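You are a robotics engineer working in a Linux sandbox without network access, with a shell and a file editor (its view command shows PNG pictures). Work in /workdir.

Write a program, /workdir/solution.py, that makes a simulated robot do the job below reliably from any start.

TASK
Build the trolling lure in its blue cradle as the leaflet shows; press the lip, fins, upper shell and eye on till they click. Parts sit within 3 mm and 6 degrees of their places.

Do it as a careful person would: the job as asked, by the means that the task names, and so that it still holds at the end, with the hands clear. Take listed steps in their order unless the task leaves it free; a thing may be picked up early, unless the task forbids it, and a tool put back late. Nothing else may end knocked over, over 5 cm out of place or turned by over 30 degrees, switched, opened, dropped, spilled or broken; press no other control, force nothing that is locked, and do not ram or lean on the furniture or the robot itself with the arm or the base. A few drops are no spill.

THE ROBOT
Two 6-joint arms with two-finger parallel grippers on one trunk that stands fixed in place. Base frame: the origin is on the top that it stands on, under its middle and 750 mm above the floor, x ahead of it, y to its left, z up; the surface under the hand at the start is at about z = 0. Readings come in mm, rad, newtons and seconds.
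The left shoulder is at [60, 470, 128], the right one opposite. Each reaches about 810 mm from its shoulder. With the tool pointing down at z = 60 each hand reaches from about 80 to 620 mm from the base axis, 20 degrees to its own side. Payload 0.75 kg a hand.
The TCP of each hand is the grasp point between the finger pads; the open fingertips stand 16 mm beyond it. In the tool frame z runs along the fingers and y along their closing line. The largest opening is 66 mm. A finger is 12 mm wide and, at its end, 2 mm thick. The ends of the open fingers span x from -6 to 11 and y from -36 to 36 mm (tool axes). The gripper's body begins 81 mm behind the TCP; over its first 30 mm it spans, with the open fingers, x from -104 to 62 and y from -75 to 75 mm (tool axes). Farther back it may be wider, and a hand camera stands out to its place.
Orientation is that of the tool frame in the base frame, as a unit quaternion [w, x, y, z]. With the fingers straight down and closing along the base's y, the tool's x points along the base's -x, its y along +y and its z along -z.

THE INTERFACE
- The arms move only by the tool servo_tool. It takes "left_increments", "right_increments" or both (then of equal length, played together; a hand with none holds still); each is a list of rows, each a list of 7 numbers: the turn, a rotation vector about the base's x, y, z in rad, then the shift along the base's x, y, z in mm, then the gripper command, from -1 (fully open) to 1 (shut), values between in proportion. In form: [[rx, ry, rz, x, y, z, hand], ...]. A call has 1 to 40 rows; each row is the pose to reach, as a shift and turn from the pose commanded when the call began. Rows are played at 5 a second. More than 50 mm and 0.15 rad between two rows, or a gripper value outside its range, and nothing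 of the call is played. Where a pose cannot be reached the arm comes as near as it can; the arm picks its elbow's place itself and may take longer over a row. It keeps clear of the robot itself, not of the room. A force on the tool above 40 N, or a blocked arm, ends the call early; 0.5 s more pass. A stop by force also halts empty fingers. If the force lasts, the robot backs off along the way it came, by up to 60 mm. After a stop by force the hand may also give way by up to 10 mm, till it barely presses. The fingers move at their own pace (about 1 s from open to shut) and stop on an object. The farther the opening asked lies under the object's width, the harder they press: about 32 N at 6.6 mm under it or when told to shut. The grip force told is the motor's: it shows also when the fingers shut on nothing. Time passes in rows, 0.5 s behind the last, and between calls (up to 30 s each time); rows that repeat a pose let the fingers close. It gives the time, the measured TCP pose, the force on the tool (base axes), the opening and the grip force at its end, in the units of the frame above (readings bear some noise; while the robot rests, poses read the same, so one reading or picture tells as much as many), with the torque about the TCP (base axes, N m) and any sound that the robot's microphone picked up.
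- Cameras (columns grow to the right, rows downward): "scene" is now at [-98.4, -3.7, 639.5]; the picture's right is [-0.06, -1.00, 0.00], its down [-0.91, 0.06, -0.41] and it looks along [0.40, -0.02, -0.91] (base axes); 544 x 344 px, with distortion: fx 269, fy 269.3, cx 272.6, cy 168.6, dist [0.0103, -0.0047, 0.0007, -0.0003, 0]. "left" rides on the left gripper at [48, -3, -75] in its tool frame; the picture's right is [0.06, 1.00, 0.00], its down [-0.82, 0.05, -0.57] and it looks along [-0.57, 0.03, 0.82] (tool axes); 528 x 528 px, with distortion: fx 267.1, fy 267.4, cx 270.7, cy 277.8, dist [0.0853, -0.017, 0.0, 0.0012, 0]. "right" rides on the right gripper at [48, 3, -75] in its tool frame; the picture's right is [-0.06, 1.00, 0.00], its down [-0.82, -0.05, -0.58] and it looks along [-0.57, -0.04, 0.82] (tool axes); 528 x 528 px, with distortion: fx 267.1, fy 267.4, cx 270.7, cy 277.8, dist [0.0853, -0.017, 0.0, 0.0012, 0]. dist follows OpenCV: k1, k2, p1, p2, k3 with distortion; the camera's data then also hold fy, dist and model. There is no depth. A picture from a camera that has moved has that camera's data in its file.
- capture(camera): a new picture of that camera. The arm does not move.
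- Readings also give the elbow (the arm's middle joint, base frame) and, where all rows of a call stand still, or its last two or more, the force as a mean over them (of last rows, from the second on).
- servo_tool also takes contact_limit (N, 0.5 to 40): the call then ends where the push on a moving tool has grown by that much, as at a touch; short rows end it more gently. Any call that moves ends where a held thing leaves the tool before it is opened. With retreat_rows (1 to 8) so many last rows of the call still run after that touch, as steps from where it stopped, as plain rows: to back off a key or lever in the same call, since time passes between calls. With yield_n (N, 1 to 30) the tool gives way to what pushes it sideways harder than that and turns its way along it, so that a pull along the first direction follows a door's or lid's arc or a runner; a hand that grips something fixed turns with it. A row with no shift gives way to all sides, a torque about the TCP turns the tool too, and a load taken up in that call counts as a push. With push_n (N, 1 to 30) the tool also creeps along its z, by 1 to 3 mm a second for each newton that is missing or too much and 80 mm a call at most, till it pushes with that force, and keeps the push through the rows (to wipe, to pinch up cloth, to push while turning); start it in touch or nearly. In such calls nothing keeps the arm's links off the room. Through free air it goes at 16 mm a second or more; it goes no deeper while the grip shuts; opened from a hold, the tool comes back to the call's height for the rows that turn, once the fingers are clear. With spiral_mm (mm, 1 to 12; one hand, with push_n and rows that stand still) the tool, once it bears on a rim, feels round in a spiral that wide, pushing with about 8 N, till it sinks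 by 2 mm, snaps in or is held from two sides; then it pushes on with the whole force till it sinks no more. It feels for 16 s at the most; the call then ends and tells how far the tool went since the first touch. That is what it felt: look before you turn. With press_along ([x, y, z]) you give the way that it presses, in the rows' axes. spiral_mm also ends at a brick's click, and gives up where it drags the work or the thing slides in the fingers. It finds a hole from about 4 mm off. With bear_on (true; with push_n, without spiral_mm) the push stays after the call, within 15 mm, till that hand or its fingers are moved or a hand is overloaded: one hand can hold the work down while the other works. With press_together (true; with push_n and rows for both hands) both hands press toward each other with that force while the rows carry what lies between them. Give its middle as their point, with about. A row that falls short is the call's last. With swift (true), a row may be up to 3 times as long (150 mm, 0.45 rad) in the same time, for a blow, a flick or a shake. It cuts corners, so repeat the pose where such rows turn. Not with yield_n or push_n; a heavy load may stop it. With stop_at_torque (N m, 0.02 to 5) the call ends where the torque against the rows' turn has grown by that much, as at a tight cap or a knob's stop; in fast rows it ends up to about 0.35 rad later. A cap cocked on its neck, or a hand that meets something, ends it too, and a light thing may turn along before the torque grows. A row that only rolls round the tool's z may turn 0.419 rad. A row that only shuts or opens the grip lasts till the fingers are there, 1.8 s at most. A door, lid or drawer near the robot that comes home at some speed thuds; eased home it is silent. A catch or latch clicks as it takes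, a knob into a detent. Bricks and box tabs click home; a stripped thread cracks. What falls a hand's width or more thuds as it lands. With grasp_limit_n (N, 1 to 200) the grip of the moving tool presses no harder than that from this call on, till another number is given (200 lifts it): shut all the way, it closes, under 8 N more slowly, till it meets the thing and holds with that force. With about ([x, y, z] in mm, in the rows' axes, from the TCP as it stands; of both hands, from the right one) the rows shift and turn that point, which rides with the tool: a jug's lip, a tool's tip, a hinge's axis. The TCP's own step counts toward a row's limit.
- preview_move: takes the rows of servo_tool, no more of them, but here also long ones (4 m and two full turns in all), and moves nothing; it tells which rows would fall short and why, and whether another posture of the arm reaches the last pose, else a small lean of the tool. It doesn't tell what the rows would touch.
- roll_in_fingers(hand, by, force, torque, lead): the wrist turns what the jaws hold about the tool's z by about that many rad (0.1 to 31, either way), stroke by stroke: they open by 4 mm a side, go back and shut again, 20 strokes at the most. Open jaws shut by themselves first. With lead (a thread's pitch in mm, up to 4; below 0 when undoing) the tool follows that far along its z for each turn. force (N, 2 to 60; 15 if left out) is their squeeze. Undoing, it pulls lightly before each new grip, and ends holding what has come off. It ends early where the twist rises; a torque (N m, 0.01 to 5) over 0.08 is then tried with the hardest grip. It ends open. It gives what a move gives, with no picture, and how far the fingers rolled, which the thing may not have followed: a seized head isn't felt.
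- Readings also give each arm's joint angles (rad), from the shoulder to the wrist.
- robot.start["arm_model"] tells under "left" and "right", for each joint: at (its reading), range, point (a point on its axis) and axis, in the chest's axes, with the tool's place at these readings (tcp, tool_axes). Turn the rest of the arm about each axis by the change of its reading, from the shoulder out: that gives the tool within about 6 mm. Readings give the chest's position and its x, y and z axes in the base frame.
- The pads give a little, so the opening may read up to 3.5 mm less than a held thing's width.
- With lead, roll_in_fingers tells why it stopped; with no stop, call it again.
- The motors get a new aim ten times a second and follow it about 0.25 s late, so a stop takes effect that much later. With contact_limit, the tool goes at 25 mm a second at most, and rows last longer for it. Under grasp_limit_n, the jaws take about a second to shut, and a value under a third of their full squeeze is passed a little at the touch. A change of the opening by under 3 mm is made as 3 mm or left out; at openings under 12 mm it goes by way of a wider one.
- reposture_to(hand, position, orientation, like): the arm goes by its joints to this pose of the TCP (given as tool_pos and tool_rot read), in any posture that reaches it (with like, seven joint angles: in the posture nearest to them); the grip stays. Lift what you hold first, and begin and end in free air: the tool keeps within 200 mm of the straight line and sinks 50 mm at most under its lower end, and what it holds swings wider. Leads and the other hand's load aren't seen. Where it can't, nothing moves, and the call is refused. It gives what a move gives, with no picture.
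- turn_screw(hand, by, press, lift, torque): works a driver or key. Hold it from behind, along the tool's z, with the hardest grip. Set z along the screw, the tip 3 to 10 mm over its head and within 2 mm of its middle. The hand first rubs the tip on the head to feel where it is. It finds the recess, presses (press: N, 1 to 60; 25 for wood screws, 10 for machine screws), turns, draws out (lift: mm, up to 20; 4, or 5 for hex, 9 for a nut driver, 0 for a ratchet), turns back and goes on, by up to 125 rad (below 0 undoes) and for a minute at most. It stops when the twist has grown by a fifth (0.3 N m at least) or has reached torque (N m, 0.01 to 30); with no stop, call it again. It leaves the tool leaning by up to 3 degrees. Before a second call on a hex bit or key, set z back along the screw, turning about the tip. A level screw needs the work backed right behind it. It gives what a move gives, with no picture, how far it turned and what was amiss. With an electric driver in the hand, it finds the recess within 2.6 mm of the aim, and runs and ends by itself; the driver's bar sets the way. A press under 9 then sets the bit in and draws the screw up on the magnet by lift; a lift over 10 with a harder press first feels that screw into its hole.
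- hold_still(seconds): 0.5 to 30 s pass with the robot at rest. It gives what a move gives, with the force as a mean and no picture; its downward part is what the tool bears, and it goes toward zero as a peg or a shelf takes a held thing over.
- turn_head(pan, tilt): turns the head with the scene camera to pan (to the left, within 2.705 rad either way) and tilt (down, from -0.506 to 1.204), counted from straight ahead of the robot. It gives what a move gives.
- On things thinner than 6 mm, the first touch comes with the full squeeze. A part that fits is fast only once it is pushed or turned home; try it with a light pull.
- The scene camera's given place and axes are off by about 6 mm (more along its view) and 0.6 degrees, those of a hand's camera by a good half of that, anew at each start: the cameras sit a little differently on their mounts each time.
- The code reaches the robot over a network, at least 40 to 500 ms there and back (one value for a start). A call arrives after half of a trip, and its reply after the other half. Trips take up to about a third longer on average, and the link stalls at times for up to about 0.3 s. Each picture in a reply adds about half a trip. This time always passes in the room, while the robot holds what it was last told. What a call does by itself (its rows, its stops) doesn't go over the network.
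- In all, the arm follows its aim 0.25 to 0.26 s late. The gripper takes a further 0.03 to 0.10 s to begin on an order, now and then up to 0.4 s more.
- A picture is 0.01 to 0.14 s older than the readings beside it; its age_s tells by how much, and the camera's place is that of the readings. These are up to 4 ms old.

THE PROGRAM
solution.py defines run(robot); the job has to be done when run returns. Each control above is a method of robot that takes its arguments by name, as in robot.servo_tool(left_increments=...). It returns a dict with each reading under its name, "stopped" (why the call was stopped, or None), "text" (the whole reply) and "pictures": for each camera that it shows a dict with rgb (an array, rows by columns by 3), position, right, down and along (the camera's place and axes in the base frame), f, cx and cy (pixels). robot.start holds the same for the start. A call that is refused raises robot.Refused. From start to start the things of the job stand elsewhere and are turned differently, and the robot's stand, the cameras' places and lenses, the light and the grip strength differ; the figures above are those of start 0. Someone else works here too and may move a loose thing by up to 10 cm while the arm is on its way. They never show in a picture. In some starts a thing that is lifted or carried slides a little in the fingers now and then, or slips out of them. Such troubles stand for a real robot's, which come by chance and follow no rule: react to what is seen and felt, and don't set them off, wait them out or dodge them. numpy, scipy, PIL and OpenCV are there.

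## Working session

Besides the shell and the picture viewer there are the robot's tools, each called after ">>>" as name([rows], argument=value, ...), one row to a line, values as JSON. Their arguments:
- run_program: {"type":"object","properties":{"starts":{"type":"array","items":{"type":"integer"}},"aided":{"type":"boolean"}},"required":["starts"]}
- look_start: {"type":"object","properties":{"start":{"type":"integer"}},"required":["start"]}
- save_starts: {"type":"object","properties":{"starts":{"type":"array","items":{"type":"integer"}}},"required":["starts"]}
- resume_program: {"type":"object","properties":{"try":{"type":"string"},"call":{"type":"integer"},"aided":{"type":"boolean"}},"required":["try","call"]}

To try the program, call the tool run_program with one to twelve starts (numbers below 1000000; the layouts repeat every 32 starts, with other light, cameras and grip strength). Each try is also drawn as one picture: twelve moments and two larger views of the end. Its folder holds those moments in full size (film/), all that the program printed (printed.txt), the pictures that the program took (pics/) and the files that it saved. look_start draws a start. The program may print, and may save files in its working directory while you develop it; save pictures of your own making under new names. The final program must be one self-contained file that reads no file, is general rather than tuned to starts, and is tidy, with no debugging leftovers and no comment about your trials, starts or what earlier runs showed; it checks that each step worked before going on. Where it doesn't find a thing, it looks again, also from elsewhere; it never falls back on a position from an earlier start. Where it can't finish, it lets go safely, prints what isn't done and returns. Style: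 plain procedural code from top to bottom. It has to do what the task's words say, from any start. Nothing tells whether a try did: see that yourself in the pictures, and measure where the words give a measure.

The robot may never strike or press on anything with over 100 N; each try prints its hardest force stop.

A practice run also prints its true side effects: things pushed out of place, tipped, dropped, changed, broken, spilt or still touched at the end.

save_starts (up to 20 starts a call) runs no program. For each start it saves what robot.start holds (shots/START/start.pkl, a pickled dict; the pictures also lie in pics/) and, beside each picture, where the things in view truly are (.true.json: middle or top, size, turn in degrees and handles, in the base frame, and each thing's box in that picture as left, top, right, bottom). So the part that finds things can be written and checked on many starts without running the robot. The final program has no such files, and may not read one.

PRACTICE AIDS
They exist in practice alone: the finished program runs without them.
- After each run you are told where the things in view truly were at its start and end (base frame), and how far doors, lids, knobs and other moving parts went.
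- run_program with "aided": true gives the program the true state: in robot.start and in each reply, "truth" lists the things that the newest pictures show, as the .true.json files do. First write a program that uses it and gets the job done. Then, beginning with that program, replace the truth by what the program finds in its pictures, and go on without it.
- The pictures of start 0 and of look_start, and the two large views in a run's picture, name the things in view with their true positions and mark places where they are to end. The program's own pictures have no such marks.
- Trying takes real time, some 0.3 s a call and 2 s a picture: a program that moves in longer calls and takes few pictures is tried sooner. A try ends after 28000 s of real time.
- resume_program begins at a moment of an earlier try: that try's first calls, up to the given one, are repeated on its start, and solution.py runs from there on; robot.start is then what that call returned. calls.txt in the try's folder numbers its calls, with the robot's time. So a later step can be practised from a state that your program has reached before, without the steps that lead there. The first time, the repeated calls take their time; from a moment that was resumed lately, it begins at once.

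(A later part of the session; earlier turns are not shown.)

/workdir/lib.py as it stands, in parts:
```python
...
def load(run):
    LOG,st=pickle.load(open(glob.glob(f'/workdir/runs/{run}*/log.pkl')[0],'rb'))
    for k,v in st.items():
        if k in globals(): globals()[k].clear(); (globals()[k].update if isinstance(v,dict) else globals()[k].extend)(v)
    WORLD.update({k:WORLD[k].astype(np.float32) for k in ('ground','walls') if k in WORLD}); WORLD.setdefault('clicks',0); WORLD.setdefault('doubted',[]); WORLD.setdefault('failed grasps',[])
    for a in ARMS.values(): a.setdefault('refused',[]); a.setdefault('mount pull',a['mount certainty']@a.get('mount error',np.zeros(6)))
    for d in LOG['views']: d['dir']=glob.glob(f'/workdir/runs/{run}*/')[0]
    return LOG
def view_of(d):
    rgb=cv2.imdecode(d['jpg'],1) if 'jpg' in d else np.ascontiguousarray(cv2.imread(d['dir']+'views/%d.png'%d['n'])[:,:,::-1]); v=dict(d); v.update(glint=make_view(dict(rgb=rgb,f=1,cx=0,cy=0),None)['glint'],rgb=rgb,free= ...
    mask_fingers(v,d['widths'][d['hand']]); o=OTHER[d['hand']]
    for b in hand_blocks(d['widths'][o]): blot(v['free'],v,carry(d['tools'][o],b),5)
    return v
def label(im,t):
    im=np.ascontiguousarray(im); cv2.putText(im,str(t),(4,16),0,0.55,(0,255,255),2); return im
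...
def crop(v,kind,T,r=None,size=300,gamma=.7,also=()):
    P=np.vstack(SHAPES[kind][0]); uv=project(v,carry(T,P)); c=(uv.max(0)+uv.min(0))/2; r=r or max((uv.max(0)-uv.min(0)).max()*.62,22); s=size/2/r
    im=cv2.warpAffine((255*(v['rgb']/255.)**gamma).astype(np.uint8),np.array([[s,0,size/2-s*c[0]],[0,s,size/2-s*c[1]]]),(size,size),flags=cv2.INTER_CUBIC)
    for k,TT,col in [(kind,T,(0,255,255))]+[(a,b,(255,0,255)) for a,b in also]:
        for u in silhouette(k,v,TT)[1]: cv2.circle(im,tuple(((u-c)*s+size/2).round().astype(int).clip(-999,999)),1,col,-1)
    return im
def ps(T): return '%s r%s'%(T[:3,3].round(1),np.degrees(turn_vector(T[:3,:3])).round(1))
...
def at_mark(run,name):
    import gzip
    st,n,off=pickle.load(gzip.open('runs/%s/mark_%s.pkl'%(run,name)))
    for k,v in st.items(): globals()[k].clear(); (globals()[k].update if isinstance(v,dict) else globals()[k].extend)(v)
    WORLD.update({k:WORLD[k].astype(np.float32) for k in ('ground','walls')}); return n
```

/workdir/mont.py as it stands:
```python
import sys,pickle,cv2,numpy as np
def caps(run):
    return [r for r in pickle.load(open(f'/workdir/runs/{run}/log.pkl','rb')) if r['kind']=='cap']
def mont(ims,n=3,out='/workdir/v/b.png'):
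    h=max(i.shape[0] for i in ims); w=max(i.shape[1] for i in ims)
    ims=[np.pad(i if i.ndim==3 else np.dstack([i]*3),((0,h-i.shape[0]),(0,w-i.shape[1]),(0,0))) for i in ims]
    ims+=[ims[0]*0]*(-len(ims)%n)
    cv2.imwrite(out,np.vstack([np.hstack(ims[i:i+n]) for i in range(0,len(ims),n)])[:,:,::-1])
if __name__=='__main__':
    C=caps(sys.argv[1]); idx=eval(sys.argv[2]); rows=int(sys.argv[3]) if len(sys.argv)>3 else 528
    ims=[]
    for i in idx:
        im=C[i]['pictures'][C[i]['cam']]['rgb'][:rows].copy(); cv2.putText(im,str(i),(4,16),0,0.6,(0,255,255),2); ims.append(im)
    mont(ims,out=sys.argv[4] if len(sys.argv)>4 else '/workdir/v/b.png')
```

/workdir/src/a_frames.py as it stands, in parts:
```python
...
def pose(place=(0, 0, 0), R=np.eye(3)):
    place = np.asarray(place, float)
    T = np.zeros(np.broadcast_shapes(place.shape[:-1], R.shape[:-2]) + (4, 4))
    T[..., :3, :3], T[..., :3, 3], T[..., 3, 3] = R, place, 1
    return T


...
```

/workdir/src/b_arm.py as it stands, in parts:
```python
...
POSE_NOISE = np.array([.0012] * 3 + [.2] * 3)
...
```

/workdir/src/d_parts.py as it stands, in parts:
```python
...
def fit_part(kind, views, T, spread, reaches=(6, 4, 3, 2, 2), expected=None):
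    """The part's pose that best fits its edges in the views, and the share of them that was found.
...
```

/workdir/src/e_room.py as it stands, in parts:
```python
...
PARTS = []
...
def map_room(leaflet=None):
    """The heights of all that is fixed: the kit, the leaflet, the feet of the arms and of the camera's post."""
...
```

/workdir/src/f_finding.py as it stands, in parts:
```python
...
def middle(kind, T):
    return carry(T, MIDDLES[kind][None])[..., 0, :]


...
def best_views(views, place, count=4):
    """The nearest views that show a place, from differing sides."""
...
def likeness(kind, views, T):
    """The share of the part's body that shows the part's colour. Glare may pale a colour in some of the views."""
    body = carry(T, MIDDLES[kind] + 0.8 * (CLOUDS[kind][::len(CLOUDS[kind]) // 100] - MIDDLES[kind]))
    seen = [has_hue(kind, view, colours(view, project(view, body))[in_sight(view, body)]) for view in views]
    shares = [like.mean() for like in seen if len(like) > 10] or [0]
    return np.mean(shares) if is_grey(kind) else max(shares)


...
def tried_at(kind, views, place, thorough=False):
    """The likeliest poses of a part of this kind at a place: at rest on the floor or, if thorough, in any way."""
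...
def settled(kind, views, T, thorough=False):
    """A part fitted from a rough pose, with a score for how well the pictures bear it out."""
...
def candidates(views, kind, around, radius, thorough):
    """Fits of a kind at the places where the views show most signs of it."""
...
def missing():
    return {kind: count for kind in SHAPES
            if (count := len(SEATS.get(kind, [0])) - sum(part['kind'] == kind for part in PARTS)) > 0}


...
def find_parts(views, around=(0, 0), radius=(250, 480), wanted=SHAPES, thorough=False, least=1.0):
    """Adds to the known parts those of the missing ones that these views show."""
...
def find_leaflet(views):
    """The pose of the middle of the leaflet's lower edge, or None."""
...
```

```bash
cd /workdir; cat src/g_grasps.py src/i_job.py; cat exp2.py; cat harness.py
```

```text
# ---------------------------------------------------------------- choosing a grasp

def grasps(width, contact, yaws, depths, leans=np.arange(-50, 51, 10), price=0.0):
    """Rows of a tool pose in a part's frame, the part's width there and a price. The fingers close level
    through a point, lean about their closing line and end so far past the point, which may lie
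    toward their lower corner."""
    return [(pose(contact, spin(2, np.radians(yaw)) @ spin(1, np.radians(lean)) @ DOWN) @ pose((aside, 0, depth)),
             width, price + 1.2 * rank + 0.4 * abs(aside))
            for rank, depth in enumerate(depths) for yaw in yaws for lean in leans
            for aside in {0, 2.5 * np.sign(np.sin(np.radians(2 * lean)).round(3)) * (width < 20)}]


def from_below(rows):
    return [(pose(R=spin(1, np.pi)) @ T, width, price) for T, width, price in rows]


ALONG_X, ALONG_Y, ANY_WAY, UPRIGHT = (90, 270), (0, 180), (0,), (-10, 0, 10)
GRASPS = {
    'lower shell': [row for y, price in ((8, 0), (37, 1), (22, 2)) for leans, more in (((0,), 0), (UPRIGHT, 2))
                    for row in grasps(54, (0, y, 0), ALONG_X, (6, 4), leans, price + more)],
    'upper shell': grasps(54, (0, 30, 5), ALONG_X, (3, 1.5), (-20, *UPRIGHT, 20)),
    'lead': grasps(13, (0, 0, 6.5), ANY_WAY, (3.5, 1.5)), 'brass': grasps(11, (0, 0, 6), ANY_WAY, (3.5, 1.5)),
    'ball': grasps(12, (0, 0, 0), ANY_WAY, (2.5, 1)),
    'swivel': grasps(10, (0, 0, 0), ALONG_X, (0.7,), (0,)) + grasps(10, (0, 0, 0), ALONG_X, (0.7,), price=3)
    + grasps(10, (0, 0, 0), ALONG_X, (-0.2,), (0,), price=20),
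    'lip': grasps(3, (0, 7.5, 4.5), ALONG_X, (2.5, 1)), 'eye': grasps(14, (0, 0, 3), ANY_WAY, (1.8, 0.5)),
    'belly fin': grasps(9, (0, 0, 4), ALONG_Y, (2, 0.8)), 'back fin': grasps(9, (0, 0, 4), ALONG_Y, (2, 0.8)),
    'tail fin': grasps(9, (0, 0, 4), ALONG_X, (2, 0.8))}
# Grasps that only serve to turn a part over, to stand it up or to take it out of a corner.
STEEP = (-90, -70, -60, 60, 70, 90)
TURNING = {kind: [from_below(GRASPS[kind])] for kind in ('lip', 'belly fin', 'back fin', 'tail fin')}
TURNING.update(lead=[grasps(13, (0, 0, 3), ANY_WAY, (2.5,), STEEP)], brass=[grasps(11, (0, 0, 3), ANY_WAY, (2.5,), STEEP)],
               eye=[grasps(14, (0, 0, 3), ANY_WAY, (2.5, 1), np.arange(60, 301, 10))])
for fin in ('belly fin', 'back fin', 'tail fin'):
    TURNING[fin] += [[(T @ pose((aside, 0, 0)), width, price + 2) for aside in (-2.5, 2.5)
                      for T, width, price in grasps(9, (0, 0, 4), range(0, 360, 30), (1.2,), (0,))]]
TURNING['swivel'] = [[(pose(R=roll) @ T, width, price) for T, width, price in GRASPS['swivel']] for roll in ROLLS[1:]]
BY_THE_ENDS = np.array([pose((0, 24.75, 0), spin(2, yaw) @ spin(1, lean) @ DOWN) @ pose((-5.3 * np.sign(lean), 0, 1.3))
                        for yaw in (0, np.pi) for lean in np.radians((-50, -47, 36, 39, 42))])
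TURNING['lip'].append([(T, 49.5, 0) for T in BY_THE_ENDS])
TURNING['lip'] += [[(pose((0, y, 0), face @ ON_SIDE @ spin(2, yaw) @ DOWN) @ pose((0, 0, 1)), width, 0)
                    for face in OVER for yaw in (np.pi / 2, -np.pi / 2)] for y, width in ((38, 34.6), (9, 14))]
# How high over its seat a part meets the lure, and how high it may be when the fingers let go.
ENTRY = {'lower shell': 14, 'upper shell': 11, 'lead': 11, 'brass': 10, 'ball': 6.5, 'swivel': 5, 'lip': 7.5, 'eye': 6,
         'belly fin': 6, 'back fin': 6, 'tail fin': 6}
RELEASE = dict(dict.fromkeys(SHAPES, 0.7), lead=2.5, brass=2.5, ball=4, swivel=2.4)
LOWEST = dict(RELEASE, swivel=-1)      # a swivel that drops rolls over, so it is set right down
# How much wider than a part the fingers stand when they go round it, and when they leave it.
PLAY, LEAVE = 9, 5


def nearest_same(kind, T, goal):
    """The goal, turned as near to T as the part's symmetry allows."""
    if kind == 'ball':
        return pose(goal[:3, 3], T[:3, :3])
    goals = goal @ SAME[kind]
    goal = goals[np.linalg.norm(gap(goals, T)[:, :3], axis=1).argmin()]
    return nudged(goal, gap(goal, T) * [0, 0, len(goals) > 2, 0, 0, 0])


def room_without(part):
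    """The height map less this part, widened by several margins."""
    heights = height_map([part])
    return {by: widened(heights, by) for by in (0, 1, 3, 6, 10)}


def strain(hand, T, width, play, room):
    """How unwelcome poses are to the arm, and for what stands near the fingers."""
    cost = np.maximum(effort(hand, T), effort(hand, shifted(T, 25 * UP)))
    usable = np.isfinite(cost) & (T[..., 2, 2] < -0.55)
    fingers = carry(T[usable], np.vstack([finger_points(width - 2), finger_points(width + play)]))
    index = cells(fingers)
    prices = np.where(clearance(room[10], T[usable], BODY) > 6, 0, np.inf)
    for by, least, price in ((0, -1, 1000), (0, 0.2, 10), (1, 0.2, 3), (3, 0.2, 2), (6, 0.2, 0.7)):
        prices += price * ((fingers[..., 2] - room[by][index]).min(-1) < least)
    cost[usable] += prices
    return np.where(usable & (cost < 1000), cost, np.inf)


def picks(hand, part, poses, width, room):
    """The lowest prices of taking the part with each of these grasps, and the tool's poses for it."""
    T = part['pose'] @ WAYS[part['kind']][:, None] @ poses
    prices = strain(hand, T, width, PLAY, room) + 0.1 * way_to(hand, T)
    for failed in WORLD['failed grasps']:
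        prices += 3 * (np.linalg.norm(T[..., :3, :] - failed[:3], axis=-2) < [.3, .3, .3, 8]).all(-1)
    return prices.min(0), T[prices.argmin(0), np.arange(len(poses))]


def fittings(hand, kind, goal, poses, width, room):
    """The prices of these grasps at a goal and the tool's poses, for each way that the part may lie there."""
    T = shifted(goal, RELEASE[kind] * UP) @ WAYS[kind][:, None] @ poses
    return strain(hand, T, width, LEAVE, room) + 0.6 * np.abs(T[..., 1, 1]), T


def direct_plan(hand, part, goal, room):
    """The best way for a hand to take the part straight to its goal."""
    poses, widths, prices = (np.array(column) for column in zip(*GRASPS[part['kind']]))
    more, T = picks(hand, part, poses, widths[0], room)
    prices = prices + more + fittings(hand, part['kind'], goal, poses, widths[0], room)[0].min(0)
    return {'price': prices.min(), 'hand': hand, 'tool': T[prices.argmin()], 'width': widths[0], 'rest': None}


def free_spots(part, hands, heights):
    """A few places on the mat which these hands reach with ease, the first with ample room for the part."""
    spots = box(np.arange(-130, 131, 8), np.arange(-290, 291, 8), MAT_TOP)
    level = cv2.distanceTransform((heights == MAT_TOP).astype(np.uint8), cv2.DIST_L2, 5)[cells(spots)]
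    cost = (np.linalg.norm(spots - part['pose'][:3, 3], axis=1) / 5
            + sum(np.maximum(np.abs(np.linalg.norm(spots - shoulder(hand), axis=1) - 410) - 70, 0) for hand in hands))
    best = []
    for margin in (22, 22, 22, 5, 5):
        best.append(spots[(cost + 12 * np.maximum(min(RADII[part['kind']], 30) + margin - level, 0)).argmin()])
        cost[np.linalg.norm(spots - best[-1], axis=1) < 45] = np.inf
    return best


def set_on(kind, spot, R):
    """The poses of a part, turned like this, with its middle over a spot and its lowest point just above it."""
    T = pose(spot - R @ MIDDLES[kind], R)
    T[..., 2, 3] = spot[2] + 0.5 - (R[..., 2, :] @ np.vstack(SHAPES[kind][0]).T).min(-1)
    return T


def tilt_of(kind, R):
    """How far a part that is turned like this is from lying as it does in the lure."""
    upright = (R[..., 2, :] @ WAYS[kind][:, :3, 2].T).max(-1)
    return np.arccos(np.clip(upright, -1, 1)) * (kind != 'ball')


LEVEL_TURNS = (YAWS[:, None] @ spin(1, np.radians(np.arange(-50, 51, 10))) @ DOWN).reshape(-1, 3, 3)
# A lip must be stood up exactly or laid flat; one that is upside down is let go at a slant, to topple.
LIP_RESTS = np.vstack([RESTING['lip']] + [YAWS @ spin(1, roll) for roll in (-np.pi / 2, 2.6, -2.6)])


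def landings(hand, part, goal, room):
    """Spots for this hand to set the part down, and for each spot and heading the price of its way on to the goal."""
    kind = part['kind']
    spots = free_spots(part, (hand, nearer_hand(goal[:3, 3])), room[0])
    rests = np.array([set_on(kind, spot, YAWS[:1 if len(WAYS[kind]) > 2 else None]) for spot in spots])
    poses, widths, prices = (np.array(column) for column in zip(*GRASPS[kind]))
    onward = np.full(rests.shape[:2], 20.0)
    for side in HANDS:
        cost = prices + fittings(side, kind, goal, poses, widths[0], room)[0].min(0)
        best = cost.argsort()[:10]
        T = rests[:, :, None, None] @ WAYS[kind][:24, None] @ poses[best]
        onward = np.minimum(onward, (strain(side, T, widths[0], PLAY, room) + cost[best]).min((2, 3)))
    return spots, onward


def best_rest(hand, part, in_hand, width, landing, room):
    """The price of the best way to set down a part that is held like this, and the part's pose there."""
    kind, (spots, onward) = part['kind'], landing
    R = np.vstack([LEVEL_TURNS @ spin(0, cant) for cant in np.radians((0, 30, -30))[:3 if kind == 'swivel' else 1]])
    R = R @ in_hand[:3, :3]
    R = LIP_RESTS if kind == 'lip' else R[tilt_of(kind, R) < tilt_of(kind, R).min() + 0.4]
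    tilt = tilt_of(kind, R)
    rests = np.array([set_on(kind, spot, R) for spot in spots])
    cramped = np.arange(len(spots))[:, None] * 0.3 + (np.arange(len(spots))[:, None] > 2) * (1 + 10 * tilt)
    prices = strain(hand, rests @ inverse(in_hand), width, LEAVE, room) + 14 * tilt + cramped
    heading = np.einsum('yij,rwij->ryw', YAWS[:onward.shape[1]], R[:, None] @ WAYS[kind][:, :3, :3]).max(2).argmax(1)
    prices += np.where(tilt < 0.4, onward[:, heading] - onward.min(), 5)
    if kind == 'lip':
        flat = np.isfinite(prices) & (np.abs(R[:, 2, 0]) > 0.9)
        standing_up = [strain(side, rests[flat][:, None] @ BY_THE_ENDS, 49.5, PLAY, room) for side in HANDS if flat.any()]
        prices[flat] += np.sort(np.hstack(standing_up)).clip(0, 20)[:, :3].mean(1) if flat.any() else 0
    return prices.min(), rests.reshape(-1, 4, 4)[prices.argmin()]


def relay_plan(hand, part, goal, room):
    """The best way for a hand to set the part down again, better placed and turned for its way to the goal."""
    landing, plans = landings(hand, part, goal, room), [{'price': np.inf}]
    for rows in [GRASPS[part['kind']]] + TURNING.get(part['kind'], []):
        poses, widths, prices = (np.array(column) for column in zip(*rows))
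        more, T = picks(hand, part, poses, widths[0], room)
        prices, leans = prices + more, np.arctan2(poses[:, 2, 0], -poses[:, 2, 2]).round(2)
        for lean in np.unique(leans[np.isfinite(prices)]):
            best = np.where(leans == lean, prices, np.inf).argmin()
            price, rest = best_rest(hand, part, inverse(T[best]) @ part['pose'], widths[0], landing, room)
            plans.append({'price': prices[best] + price, 'hand': hand, 'tool': T[best], 'width': widths[0], 'rest': rest})
    return min(plans, key=lambda plan: plan['price'])


def plan_for(part, goal, patience, hands=HANDS):
    """The best direct plan, or the best one by way of the mat if that is cheaper by more than the patience."""
    room = room_without(part)
    plans = [direct_plan(hand, part, goal, room) for hand in hands]
    if min(plan['price'] for plan in plans) > patience:
        relays = [relay_plan(hand, part, goal, room) for hand in hands]
        plans += [dict(plan, price=plan['price'] + patience) for plan in relays]
    return min(plans, key=lambda plan: plan['price'])


# ---------------------------------------------------------------- looking round

# Where the left hand takes its first pictures: place, turn about z and lean. The right one mirrors them.
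FIRST_LOOKS = [(-10, 200, 135, 0, 0), (-30, 140, 115, -70, 0), (-40, 230, 95, 60, 0), (40, 160, 85, -130, 0),
               (-60, 210, 80, 0, 20)]
SURVEY = [(-100, 30), (70, 30), (70, 130), (-100, 130), (-100, 230), (70, 230), (70, 330), (-100, 330)]


def look_at(robot, hand, place, distance, along=-UP):
    """A list with a view of a place, or an empty one if the hand cannot see it."""
    T = viewpoint(hand, place, distance, along)
    return [look(robot, hand)] if T is not None and travel(robot, hand, T) else []


def survey(robot):
    """Finds the kit, calibrates the arms on it and finds the parts; tells whether there is a kit."""
    meet_arms(robot)
    mat = find_mat(robot.start['pictures']['scene'])
    for pan in (0.0, 0.2, -0.2):
        if mat is None:
            note_reply(robot.turn_head(pan=pan, tilt=1.15))
            mat = find_mat(robot.capture(camera='scene')['pictures']['scene'])
    if mat is None:
        return False
    for hand in HANDS:
        ARMS[hand]['base'] = inverse(mat)
    map_room()
    park_both(robot)
    views = []
    for hand, side in SIDES.items():
        own = []
        for x, y, z, yaw, lean in FIRST_LOOKS:
            T = pose((x, side * y, z), spin(2, np.radians(side * yaw)) @ spin(1, np.radians(lean)) @ DOWN)
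            if joint_room(hand, T) > 0 and travel(robot, hand, T):
                own.append(look(robot, hand))
        for x, y in SURVEY:
            own += look_at(robot, hand, (x, side * y, MAT_TOP), 200)
        park(robot, hand)
        for width in (66, 20):
            open_to(robot, hand, width)
            slide(robot, hand, (0, 0, 0), hold=2)
            measure_fingers(look(robot, hand), hand)
        ARMS[hand]['grip'] = -1.0
        learn_grey(hand, own)
        views += own
    map_room(find_leaflet(views))
    find_parts(views)
    find_parts(views, thorough=True)
    return True


def look_round(robot, place, distance):
    """Views of a place from two sides."""
    return [view for side in (-0.3, 0.3) for view in look_at(robot, nearer_hand(place), place, distance, (0, side, -1))]


def sweep(robot, kind, places, views):
    """Looks at these places too; tells whether that shows a missing part of this kind round them."""
    before = missing()[kind]
    if len(places) > 1:
        views += [view for place in places for view in look_at(robot, nearer_hand(place), place, 150 + RADII[kind])]
    for thorough in (False, True):
        find_parts(views, places[:, :2].mean(0), np.ptp(places[:, :2], axis=0) / 2 + 90, [kind], thorough)
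        trace('search', kind, len(views), thorough, missing())
        if missing().get(kind, 0) < before:
            return True
    return False


def search(robot, kind, last, widely=True, views=(), least=1.0):
    """Looks for a missing part: round the pose that it last had, then all over the table."""
    before, views, rounds = len(PARTS), list(views), []
    if last is not None:
        place = np.array([*middle(kind, last)[:2], floor_at(middle(kind, last)) + 6])
        views += look_round(robot, place, 150 + RADII[kind])
        near = best_views(views, place)
        accept([settled(kind, near, T, True) for T in [last] + tried_at(kind, near, place, True)], 1.4)
        rounds = [place[None], place + box((-60, 60), (-60, 60), 0)]
    rounds += [box(np.arange(-150, 130, 90), np.arange(0, 400, 95) * side, MAT_TOP) for side in (1, -1) if widely]
    if len(PARTS) == before and not any(sweep(robot, kind, places, views) for places in rounds) and least < 1:
        find_parts(views, wanted=[kind], least=least)
    if len(PARTS) > before and kind in KEYED and last is not None:
        PARTS[-1]['pose'] = nearest_same(kind, last, PARTS[-1]['pose'])
    return len(PARTS) > before


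# ---------------------------------------------------------------- the job

ORDER = ('lower shell', 'lead', 'brass', 'ball', 'swivel', 'lip', 'belly fin', 'back fin', 'tail fin', 'upper shell', 'eye')


def forget(part):
    """Takes a part off the list of those whose place is known; gives the pose that it last had."""
    PARTS[:] = [other for other in PARTS if other is not part]
    return part['pose']


def in_seat(robot, part, views):
    """Whether a part is in its seat. Where that is not to be seen, it is looked for everywhere else."""
    kind = part['kind']
    for closer in (False, True):
        views = look_round(robot, middle(kind, part['pose']), 125 + RADII[kind]) if closer else views
        if sits(part, views):
            return not lies_rolled(part, views)
    if search(robot, kind, forget(part)):
        found = PARTS[-1]['pose']
        trace('strayed', PARTS[-1], displacement(nearest_same(kind, found, part['pose']), found))
        if not is_near(found, nearest_same(kind, found, part['pose']), 2.5, 0.12):
            return False
        PARTS.pop()
    PARTS.append(part)
    return True


def finish(robot, hand, part, clicks, content):
    """Checks a part that was let go in its seat, and presses it home if it is still to click; tells whether it is done.

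    If content, a part that sits but will not click is left for the upper shell to press home."""
    for attempt in range(3):
        views = lure_is_home(robot, OTHER[hand] if part is lure() or part['kind'] in CLICKING else None)
        if part is lure():
            return bool(views)
        if WORLD['clicks'] > clicks:
            return True
        if not in_seat(robot, part, views):
            return False
        if part['kind'] not in CLICKING:
            return True
        if attempt < 2:
            hand = poke(robot, hand, part, clicks)
    trace('unclicked')
    return content


def loose(kind):
    return [part for part in PARTS if part['kind'] == kind and part['seat'] is None]


def assemble(robot, kind, seat):
    """One step of the leaflet; tells whether it worked."""
    last, patience, misses, has_toppled, clicks = None, 9, 0, False, WORLD['clicks']
    if kind in ORDER[-2:]:
        clicks = sum(part['kind'] in CLICKING and part['seat'] is not None for part in PARTS)
    for _ in range(24):
        if not loose(kind) and not search(robot, kind, last, least=0.7):
            return False
        goal, views = seat_pose(kind, seat), []
        in_the_way = [part for part in loose(kind) if floor_at(part['pose'][:3, 3]) == CRADLE[2, 3]]
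        plan, part = min(((plan_for(part, goal, patience), part) for part in in_the_way or loose(kind)),
                         key=lambda pair: pair[0]['price'])
        has_toppled |= tilt_of(kind, part['pose'][:3, :3]) > 1
        trace('plan', plan['hand'], part, plan['rest'] is not None, plan['price'])
        if np.isfinite(plan['price']):
            views, planned = inspect(robot, plan), part['pose']
        else:
            WORLD['doubted'].append((kind, middle(kind, part['pose'])))
        if views and confirm(part, views):
            again, views = plan_for(part, goal, patience, [plan['hand']]), []
            if not np.isfinite(again['price']) and not is_near(planned, part['pose'], 3, 0.1):
                continue
            plan = again if np.isfinite(again['price']) else dict(plan, tool=part['pose'] @ inverse(planned) @ plan['tool'])
            if take(robot, part, plan):
                if plan['rest'] is not None:
                    put_down(robot, part, goal, plan['rest'])
                    patience += 6
                elif put_in(robot, part, seat, clicks):
                    if finish(robot, plan['hand'], part, clicks, misses > (1 if kind in ('belly fin', 'back fin') else 3)):
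                        return True
                    part['seat'], misses = None, misses + 1
                    for other in loose(kind) if kind in KEYED and (has_toppled or misses % 2 == 0) else []:
                        other['pose'], patience = other['pose'] @ pose(R=OVER[1]), 9
                    continue
        last = forget(part)
        search(robot, kind, last, False, views)
    return False


def all_inside(robot):
    """Looks, before the lure is closed, whether all its loose parts are still in their seats."""
    views = [view for y in (65, -20) for view in look_round(robot, CRADLE[:3, 3] + [0, y, 0], 140)]
    return all([in_seat(robot, part, best_views(views, part['pose'][:3, 3], 3)) for part in list(PARTS)
                if part['kind'] in ('lead', 'brass', 'ball', 'swivel')])


def open_steps():
    return [(kind, seat) for kind in ORDER for seat in range(len(SEATS.get(kind, [0])))
            if not any(part['kind'] == kind and part['seat'] == seat for part in PARTS)]


def run(robot):
    if survey(robot):
        for _ in range(30):
            if not open_steps():
                break
            kind, seat = open_steps()[0]
            if (kind != 'upper shell' or all_inside(robot)) and not assemble(robot, kind, seat):
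                break
        park_both(robot)
    lacking = [kind for kind, _ in open_steps()]
    lacking += ['a click'] * (not lacking and WORLD['clicks'] < len(CLICKING))
    lacking += ['the lure home in its cradle'] * (not WORLD['lure home'])
    print('Not done: ' + ', '.join(lacking) if lacking else 'The lure is built.')
import traceback
def report(kind, seat):
    part = [p for p in PARTS if p['kind'] == kind and p['seat'] == seat]
    if not part or not LOG['truth']: return
    t, s = true_at(kind, middle(kind, part[0]['pose'])), true_at('lower shell', np.zeros(3))
    trace('TRUE', t and (t['centre'].round(1), t['yaw'], t['tilt']), s and (s['centre'].round(1), s['yaw'], s['tilt']))
def steps(robot, first=('lower shell', 0), last=None):
    todo = [(kind, seat) for kind in ORDER for seat in range(len(SEATS.get(kind, [0])))]
    for kind, seat in todo[todo.index(first):todo.index(last) + 1 if last else None]:
        LOG['tag'] = (kind, seat); trace('=====', kind, seat); mark('%s%d' % (kind, seat))
        try:
            if kind == 'upper shell' and not all_inside(robot):
                print('RECHECK', open_steps()[:-2], end='; ')
                for st in open_steps()[:-2]: assemble(robot, *st); report(*st)
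            ok = assemble(robot, kind, seat); report(kind, seat)
        except Exception as e:
            ok = False; open('errors.txt', 'a').write(traceback.format_exc()); print('EXC', repr(e)[:60], end='; ')
            for p in held_parts(): p['hand'] = None
        if not ok: print(kind, 'FAILED', end='; ')
        save()
        if not ok and kind == 'lower shell': return
    for h in HANDS: park(robot, h)
_assemble = assemble
def assemble(robot, kind, seat):
    LOG['tag'] = (kind, seat); trace('=====', kind, seat); mark('%s%d' % (kind, seat))
    ok = _assemble(robot, kind, seat); report(kind, seat); save()
    if not ok: print(kind, 'FAILED', end='; ')
    return ok
def experiment(robot):
    LOG['tag'] = 'survey'
    _run(robot)
import gzip, pickle, time, glob, os
np.set_printoptions(precision=2, suppress=True, linewidth=190)
LOG = {'calls': [], 'views': [], 'truth': None, 'n': 0, 't': 0, 'marks': []}
class Rec:
    def __init__(s, r):
        s.r = r; s.start = r.start; s.Refused = r.Refused; LOG['truth'] = r.start.get('truth'); LOG['truth0'] = LOG['truth']
        LOG['all'] = {}
    def __getattr__(s, name):
        f = getattr(s.r, name)
        def call(**k):
            rep = f(**k); LOG['n'] += 1; LOG['t'] = rep.get('t', LOG['t']); LOG['last'] = rep
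            extra = {a: b for a, b in rep.items() if not a.startswith(('left', 'right', 'chest', 'head', 'text', 'truth', 'pictures', 'taken', 'stops so far', 'stopped in')) and a != 't' and b is not None}
            if extra: trace('reply', *[str(b)[:75] for b in extra.values()])
            if rep.get('truth'): LOG['truth'] = rep['truth']
            LOG['calls'].append((LOG['n'], name, {a: (b if not a.endswith('increments') else (a[0], len(b), b[-1])) for a, b in k.items()},
                                 {a: b for a, b in rep.items() if a not in ('pictures', 'truth')}))
            return rep
        return call
_look = look
def look(robot, hand, *a, **k):
    v = _look(robot, hand, *a, **k)
    LOG['views'].append(dict({a: b for a, b in v.items() if not (isinstance(b, np.ndarray) and b.size > 1000)}, n=LOG['n'], truth=LOG['truth'], tag=LOG.get('tag'),
                             tools={h: tool(h) for h in HANDS}, widths={h: ARMS[h]['width'] for h in HANDS}, qs={h: ARMS[h]['q'] for h in HANDS},
                             parts=[dict(p) for p in PARTS]))
    os.makedirs('views', exist_ok=True); cv2.imwrite('views/%d.png' % LOG['n'], v['rgb'][:, :, ::-1], [cv2.IMWRITE_PNG_COMPRESSION, 1])
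    return v
STATE = ('ARMS', 'PARTS', 'WORLD')
def slim(): return dict(ARMS=ARMS, PARTS=PARTS, WORLD={k: (v.astype(np.float16) if k in ('ground', 'walls') else v) for k, v in WORLD.items()})
def fat():
    for k in ('ground', 'walls'): WORLD[k] = WORLD[k].astype(np.float32)
    for a in ARMS.values(): a.setdefault('refused', []); a.setdefault('mount pull', a['mount certainty'] @ a.get('mount error', np.zeros(6)))
def save():
    LOG.pop('last', None)
    pickle.dump((LOG, slim()), open('log.pkl', 'wb'))
def mark(name):
    pickle.dump((slim(), LOG['n'], LOG.get('offset')), gzip.open('mark_%s.pkl' % name, 'wb', 1))
    trace('MARK', name, round(LOG['t']))
def restore(run, name):
    st, LOG['n'], LOG['offset'] = pickle.load(gzip.open('/workdir/runs/%s/mark_%s.pkl' % (run, name), 'rb'))
    for k, v in st.items(): globals()[k].clear(); (globals()[k].update if isinstance(v, dict) else globals()[k].extend)(v)
    fat()
def truth(name=None):
    if LOG.get('offset') is None:
        LOG['offset'] = np.array([t for t in LOG['truth0'] if t['name'] == 'upper lure shell'][0]['centre']) - [100, -140, 30]
    return [dict(t, centre=np.array(t['centre']) - LOG['offset']) for t in LOG['truth'] if name is None or name in t['name']]
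def down(x, y, z, yaw=0, pitch=0, roll=0):
    return pose((x, y, z), spin(2, np.radians(yaw)) @ spin(1, np.radians(pitch)) @ spin(0, np.radians(roll)) @ DOWN)
_run = run
def run(robot):
    robot = Rec(robot); t0 = time.time()
    try: experiment(robot)
    finally:
        save(); print('calls', LOG['n'], 'pics', len(LOG['views']), 'sim t', round(LOG['t']), 'real', round(time.time() - t0), 'cpu', round(time.process_time()))
def txt(r,h):
    skip=('left_','right_','left j','right j','chest','head','t:','truth')
    return 'w%.1f g%.0f F%s | '%(r[h+'_gripper_width'],r[h+'_grasp_force'],np.round(r[h+'_ft_force']))+' '.join(l for l in r['text'].split('\n') if not l.startswith(skip))[:420]
def ps(T): return '%s r%s'%(T[:3,3].round(1),np.degrees(turn_vector(T[:3,:3])).round(1))
def tt(name): return ['%s y%d t%d'%(t['centre'].astype(int),t['yaw'],t['tilt']) for t in truth(name)]

def fmt(x):
    if isinstance(x, dict) and 'kind' in x: return '%s@%s s%.2f' % (x['kind'], middle(x['kind'], x['pose']).round(1), x['score'])
    if isinstance(x, np.ndarray) and x.shape == (4, 4): return ps(x)
    if isinstance(x, np.ndarray) and x.shape == (6,): return '%s r%s' % (x[3:].round(1), np.degrees(x[:3]).round(1))
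    if isinstance(x, float): return '%.2f' % x
    return str(x)
def trace(what, *a):
    if what == 'at': a = (a[0], gap(a[1], tool(a[0])), 'lean %d' % np.degrees(np.arccos(-a[1][2, 2])), a[2])
    if what == 'lifted': a = (ARMS[a[0]]['width'],)
    if what == 'held': a = (displacement(a[1], a[0]), a[2])
    line = '%d %s %s' % (LOG['n'], what, ' '.join(fmt(x) for x in a))
    open('trace.txt', 'a').write(' '.join(line.split()) + '\n')
def true_at(kind, c):
    t = [t for t in truth() if KIND.get(t['name']) == kind]
    return min(t, key=lambda t: np.linalg.norm(t['centre'] - c)) if t else None
KIND={'lower lure shell':'lower shell','upper lure shell':'upper shell','lead ballast weight':'lead','brass ballast weight':'brass','rattle ball':'ball','hook swivel':'swivel','diving lip':'lip','tail fin':'tail fin','back fin':'back fin','belly fin':'belly fin','lure eye':'eye'}
def restore_at(robot, run, n):
    L, st = pickle.load(open('/workdir/runs/%s/log.pkl' % run, 'rb'))
    for k, v in st.items(): globals()[k].clear(); (globals()[k].update if isinstance(v, dict) else globals()[k].extend)(v)
    PARTS[:] = [d for d in L['views'] if d['n'] <= n][-1]['parts']
    LOG['n'], LOG['offset'] = n, L.get('offset')
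    r = [c[3] for c in L['calls'] if c[0] <= n and 't' in c[3]][-1]
    for h in HANDS:
        inc = [c[2][h + '_increments'] for c in L['calls'] if c[0] <= n and h + '_increments' in c[2]][-1]
        ARMS[h].update(grip=inc[2][6], slack=np.zeros(6), q=backward(h, read_pose(r, h)))
    fat()
    note_reply(r)
```

```bash
cd /workdir; cat > t80.py <<'EOF'
exec(open('lib.py').read())
OFF={16:(218,50),17:(218,50),23:(218,50),18:(268,0),21:(268,0),19:(268,50),20:(318,-50),25:(318,-50),22:(218,0),24:(218,-50),27:(218,-50),26:(318,100)}
for s in map(int,sys.argv[1:]):
    L=load('037_start%d'%s); n=at_mark('037_start%d'%s,'lower shell0')
    old=[dict(p) for p in PARTS]; PARTS.clear()
    views=[view_of(d) for d in L['views'] if d['n']<=n and d['widths'][d['hand']]>60 and d['tools'][d['hand']][2,3]<174]
    t=time.time(); map_room(find_leaflet(views)); find_parts(views); find_parts(views,thorough=True)
    new=[p for p in PARTS if not any(o['kind']==p['kind'] and np.linalg.norm(middle(o['kind'],o['pose'])-middle(p['kind'],p['pose']))<5 for o in old)]
    gone=[o for o in old if not any(o['kind']==p['kind'] and np.linalg.norm(middle(o['kind'],o['pose'])-middle(p['kind'],p['pose']))<5 for p in PARTS)]
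    f=lambda ps:[(p['kind'],middle(p['kind'],p['pose']).round().tolist(),round(float(p['score']),2)) for p in ps]
    print(s,len(views),'missing',missing(),'new',f(new),'gone',f(gone),round(time.time()-t),flush=True)
EOF
(python3 t80.py 23 21 16 17 18 19 > /tmp/a.txt 2>&1 &) ; python3 t80.py 24 22 20 25 26 27 > /tmp/b.txt 2>&1; sleep 20; cat /tmp/a.txt /tmp/b.txt
```

```text
23 26 missing {} new [('lead', [-99.0, 299.0, 21.0], 0.61)] gone [] 47
21 26 missing {} new [('lead', [186.0, 181.0, 7.0], 0.41)] gone [] 48
16 26 missing {} new [] gone [] 44
17 26 missing {} new [] gone [] 35
18 26 missing {} new [] gone [] 43
19 26 missing {} new [] gone [] 36
24 26 missing {} new [('ball', [165.0, -35.0, 6.0], 0.81)] gone [] 41
22 26 missing {'brass': 1} new [] gone [] 28
20 26 missing {} new [] gone [] 34
25 26 missing {} new [] gone [] 32
26 26 missing {'lip': 1} new [] gone [] 72
27 26 missing {} new [('ball', [173.0, 82.0, 6.0], 0.84)] gone [] 50
```

```bash
cd /workdir; cat > t81.py <<'EOF'
exec(open('lib.py').read())
ims=[]
for s,pl in [(21,(186,181,7)),(21,(-165,168,6)),(27,(173,82,6))]:
    L=load('037_start%d'%s); n=at_mark('037_start%d'%s,'lower shell0')
    views=[view_of(d) for d in L['views'] if d['n']<=n and d['widths'][d['hand']]>60 and d['tools'][d['hand']][2,3]<174]
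    print(s,find_leaflet(views)[:3,3], [(p['kind'],p['pose'][:3,3].round()) for p in PARTS if p['kind'] in('lead','ball')])
    bv=best_views(views,np.array(pl,float))
    for v in bv: ims.append(label(crop(v,'ball',pose(pl),r=40,size=240),'%d %d'%(s,np.linalg.norm(v['pose'][:3,3]-pl))))
    ims+= [np.zeros((240,240,3),np.uint8)]*(4-len(bv))
cv2.imwrite('v/b.png',np.vstack([np.hstack(ims[i:i+4]) for i in range(0,len(ims),4)])[:,:,::-1])
EOF
python3 t81.py; python3 sm.py 037_start21 lead; python3 sm.py 037_start22 brass;  python3 sm.py 037_start26 lip; python3 sm.py 037_start27 ball
```

```text
21 [187.  45.   0.] [('ball', array([ -9., 226.,  16.])), ('ball', array([ 44., 244.,  16.])), ('ball', array([ 24., 129.,  16.])), ('lead', array([-64., 303.,  21.]))]
21 [187.  45.   0.] [('ball', array([ -9., 226.,  16.])), ('ball', array([ 44., 244.,  16.])), ('ball', array([ 24., 129.,  16.])), ('lead', array([-64., 303.,  21.]))]
27 [184.  90.   0.] [('ball', array([ 71., 286.,  16.])), ('ball', array([ 36., 147.,  16.])), ('lead', array([  0., 249.,  21.])), ('lead', array([-96., 155.,  21.]))]
21 140 lead 0: L0.2 w11.4@155 mmmm h1.7 s.57
21 199 lead 1: SS L4.8 c.15 SSSS Linf S Linf SSSSSS Linf SSSSSS Lr43. c.06 S Linf SSSSSSSS L4.8 w11.4@362 mm h1.6 s.55
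22 234 brass 0: L0.2 w9.4@246 mm h1.8 s.46
22 267 brass 1: S L5.6 w9.4@330 mm h2.2 s.54
26 549 lip 0: {escape right [-60. 0. 0.]} SSSS Rr53. c.30 Rr37. w13.0@659 {down [ 0.7 -0.1 -0.3] r[ 0. -0.1 0.4] [-0.41 } Rr20. w48.9@688 {down [1.7 0.6 0.2] r[-0.2 0.4 -0. ] [-0.5 -0.} L1.4 w1.8@719 mm h0.8 p24 s.50 POKE0.1 p24 s.62 POKE0.1 p24 s.57 {unclicked } Lr52. w1.8@812 {down [-0.9 0.2 -0.6] r[ 0.1 0. -0.4] [-1.51 0} Lr20. w48.9@852 {down [-1.4 0.8 -0.1] r[-0.4 0. 0.1] [-0.42 1.} L0.9 w1.8@887 mm h6.9 <stoppedinrow3(> f1.4 p24 s.39 POKE1.3 p18 <snap> p21
27 323 ball 0: L0.2 w10.2@337 mm h2.9 s.87
27 359 ball 1: L0.7 w10.2@373 mm h4.0 s.87
27 393 ball 2: SSS R3.5 w10.2@507 mm h4.4 s.87
```

View /workdir/v/b.png

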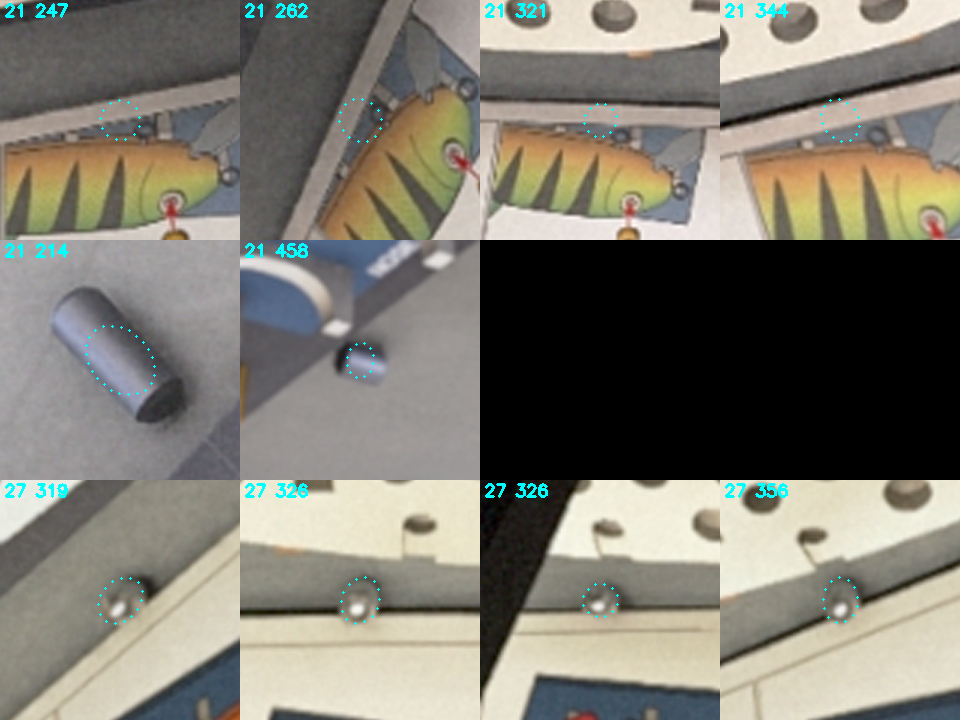

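```bash
cd /workdir; cat > t82.py <<'EOF'
exec(open('lib.py').read())
s=21
L=load('037_start%d'%s); n=at_mark('037_start%d'%s,'lower shell0')
views=[view_of(d) for d in L['views'] if d['n']<=n and d['widths'][d['hand']]>60 and d['tools'][d['hand']][2,3]<174]
map_room(find_leaflet(views))
for th in (False,True):
    c=candidates(views,'lead',(0,0),(250,480),th)
    print(th,[(p['pose'][:3,3].round().tolist(),round(float(p['score']),2),len(p['views'])) for p in sorted(c,key=lambda p:-p['score'])[:6]])
    print([(p['pose'][:3,3].round().tolist(),round(float(p['score']),2),len(p['views'])) for p in c if np.linalg.norm(p['pose'][:2,3]-(-165,168))<20])
pl=np.array([-165,168,8.]); near=best_views(views,pl)
for T in tried_at('lead',near,pl):
    p=settled('lead',near,T); print(ps(p['pose']),p['score'],fit_part('lead',near,p['pose'],POSE_NOISE,(2,))[1],likeness('lead',near,p['pose']))
EOF
python3 t82.py; grep -E "^(19[0-9]|2[0-9][0-9]|3[0-6][0-9]) (plan|confirm|search)" runs/037_start21/trace.txt | cut -c1-150 | grep -v search
```

```text
False [([173.0, 109.0, 6.0], 0.26, 4), ([180.0, -118.0, 6.0], 0.25, 4), ([179.0, -99.0, 6.0], 0.24, 4), ([-157.0, 168.0, 6.0], 0.23, 3), ([180.0, -139.0, 6.0], 0.23, 4), ([181.0, 242.0, 7.0], 0.23, 4)]
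[([-163.0, 166.0, 7.0], 0.2, 3), ([-162.0, 166.0, 7.0], 0.19, 3), ([-158.0, 168.0, 7.0], 0.21, 3), ([-157.0, 168.0, 6.0], 0.23, 3)]
True [([183.0, 182.0, 11.0], 0.41, 4), ([183.0, 182.0, 11.0], 0.41, 4), ([179.0, 210.0, 17.0], 0.32, 4), ([182.0, 183.0, 11.0], 0.32, 4), ([182.0, 183.0, 11.0], 0.32, 4), ([179.0, 210.0, 17.0], 0.32, 4)]
[([-163.0, 166.0, 6.0], 0.23, 3), ([-163.0, 166.0, 6.0], 0.23, 3), ([-161.0, 170.0, 7.0], 0.22, 3), ([-161.0, 170.0, 7.0], 0.22, 3), ([-163.0, 170.0, 7.0], 0.29, 3), ([-163.0, 170.0, 7.0], 0.3, 3), ([-162.0, 164.0, 6.0], 0.23, 3), ([-162.0, 164.0, 6.0], 0.23, 3), ([-158.0, 168.0, 6.0], 0.24, 3), ([-158.0, 168.0, 6.0], 0.24, 3), ([-157.0, 167.0, 7.0], 0.18, 3), ([-157.0, 167.0, 7.0], 0.18, 3), ([-157.0, 166.0, 11.0], 0.12, 3), ([-156.0, 164.0, 11.0], 0.12, 3), ([-157.0, 165.0, 11.0], 0.11, 3), ([-156.0, 165.0, 11.0], 0.09, 3)]
[-164.7  170.     6.5] r[ 1.  90.3 -1.5] 0.28172107921627954 0.3132094252563964 1.0
[-164.2  169.9    6.5] r[-118.5   15.5  120.4] 0.2908342540218562 0.32520861407751656 1.0
246 plan left lead@[-164.6 170.6 6.5] s0.36 False 4.87
253 confirm lead@[-164.6 170.6 6.5] s0.36 lead@[-165.6 171.1 6.4] s0.15
265 plan left lead@[-106.3 61.3 28.1] s0.37 False inf
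269 plan left lead@[-106.4 12.3 28.2] s0.37 False inf
287 plan left lead@[-104. 57.8 37. ] s0.40 False inf
303 plan left lead@[-33.8 38.5 28.2] s0.37 True 43.19
309 confirm lead@[-33.8 38.5 28.2] s0.37 lead@[-34.1 39.1 28.2] s0.06
314 plan left lead@[-78.3 103.5 32.9] s0.39 False inf
338 plan left lead@[-165.1 168.4 6.6] s0.43 False 4.86
346 confirm lead@[-165.1 168.4 6.6] s0.43 lead@[-165.2 168.4 6.3] s0.35
```

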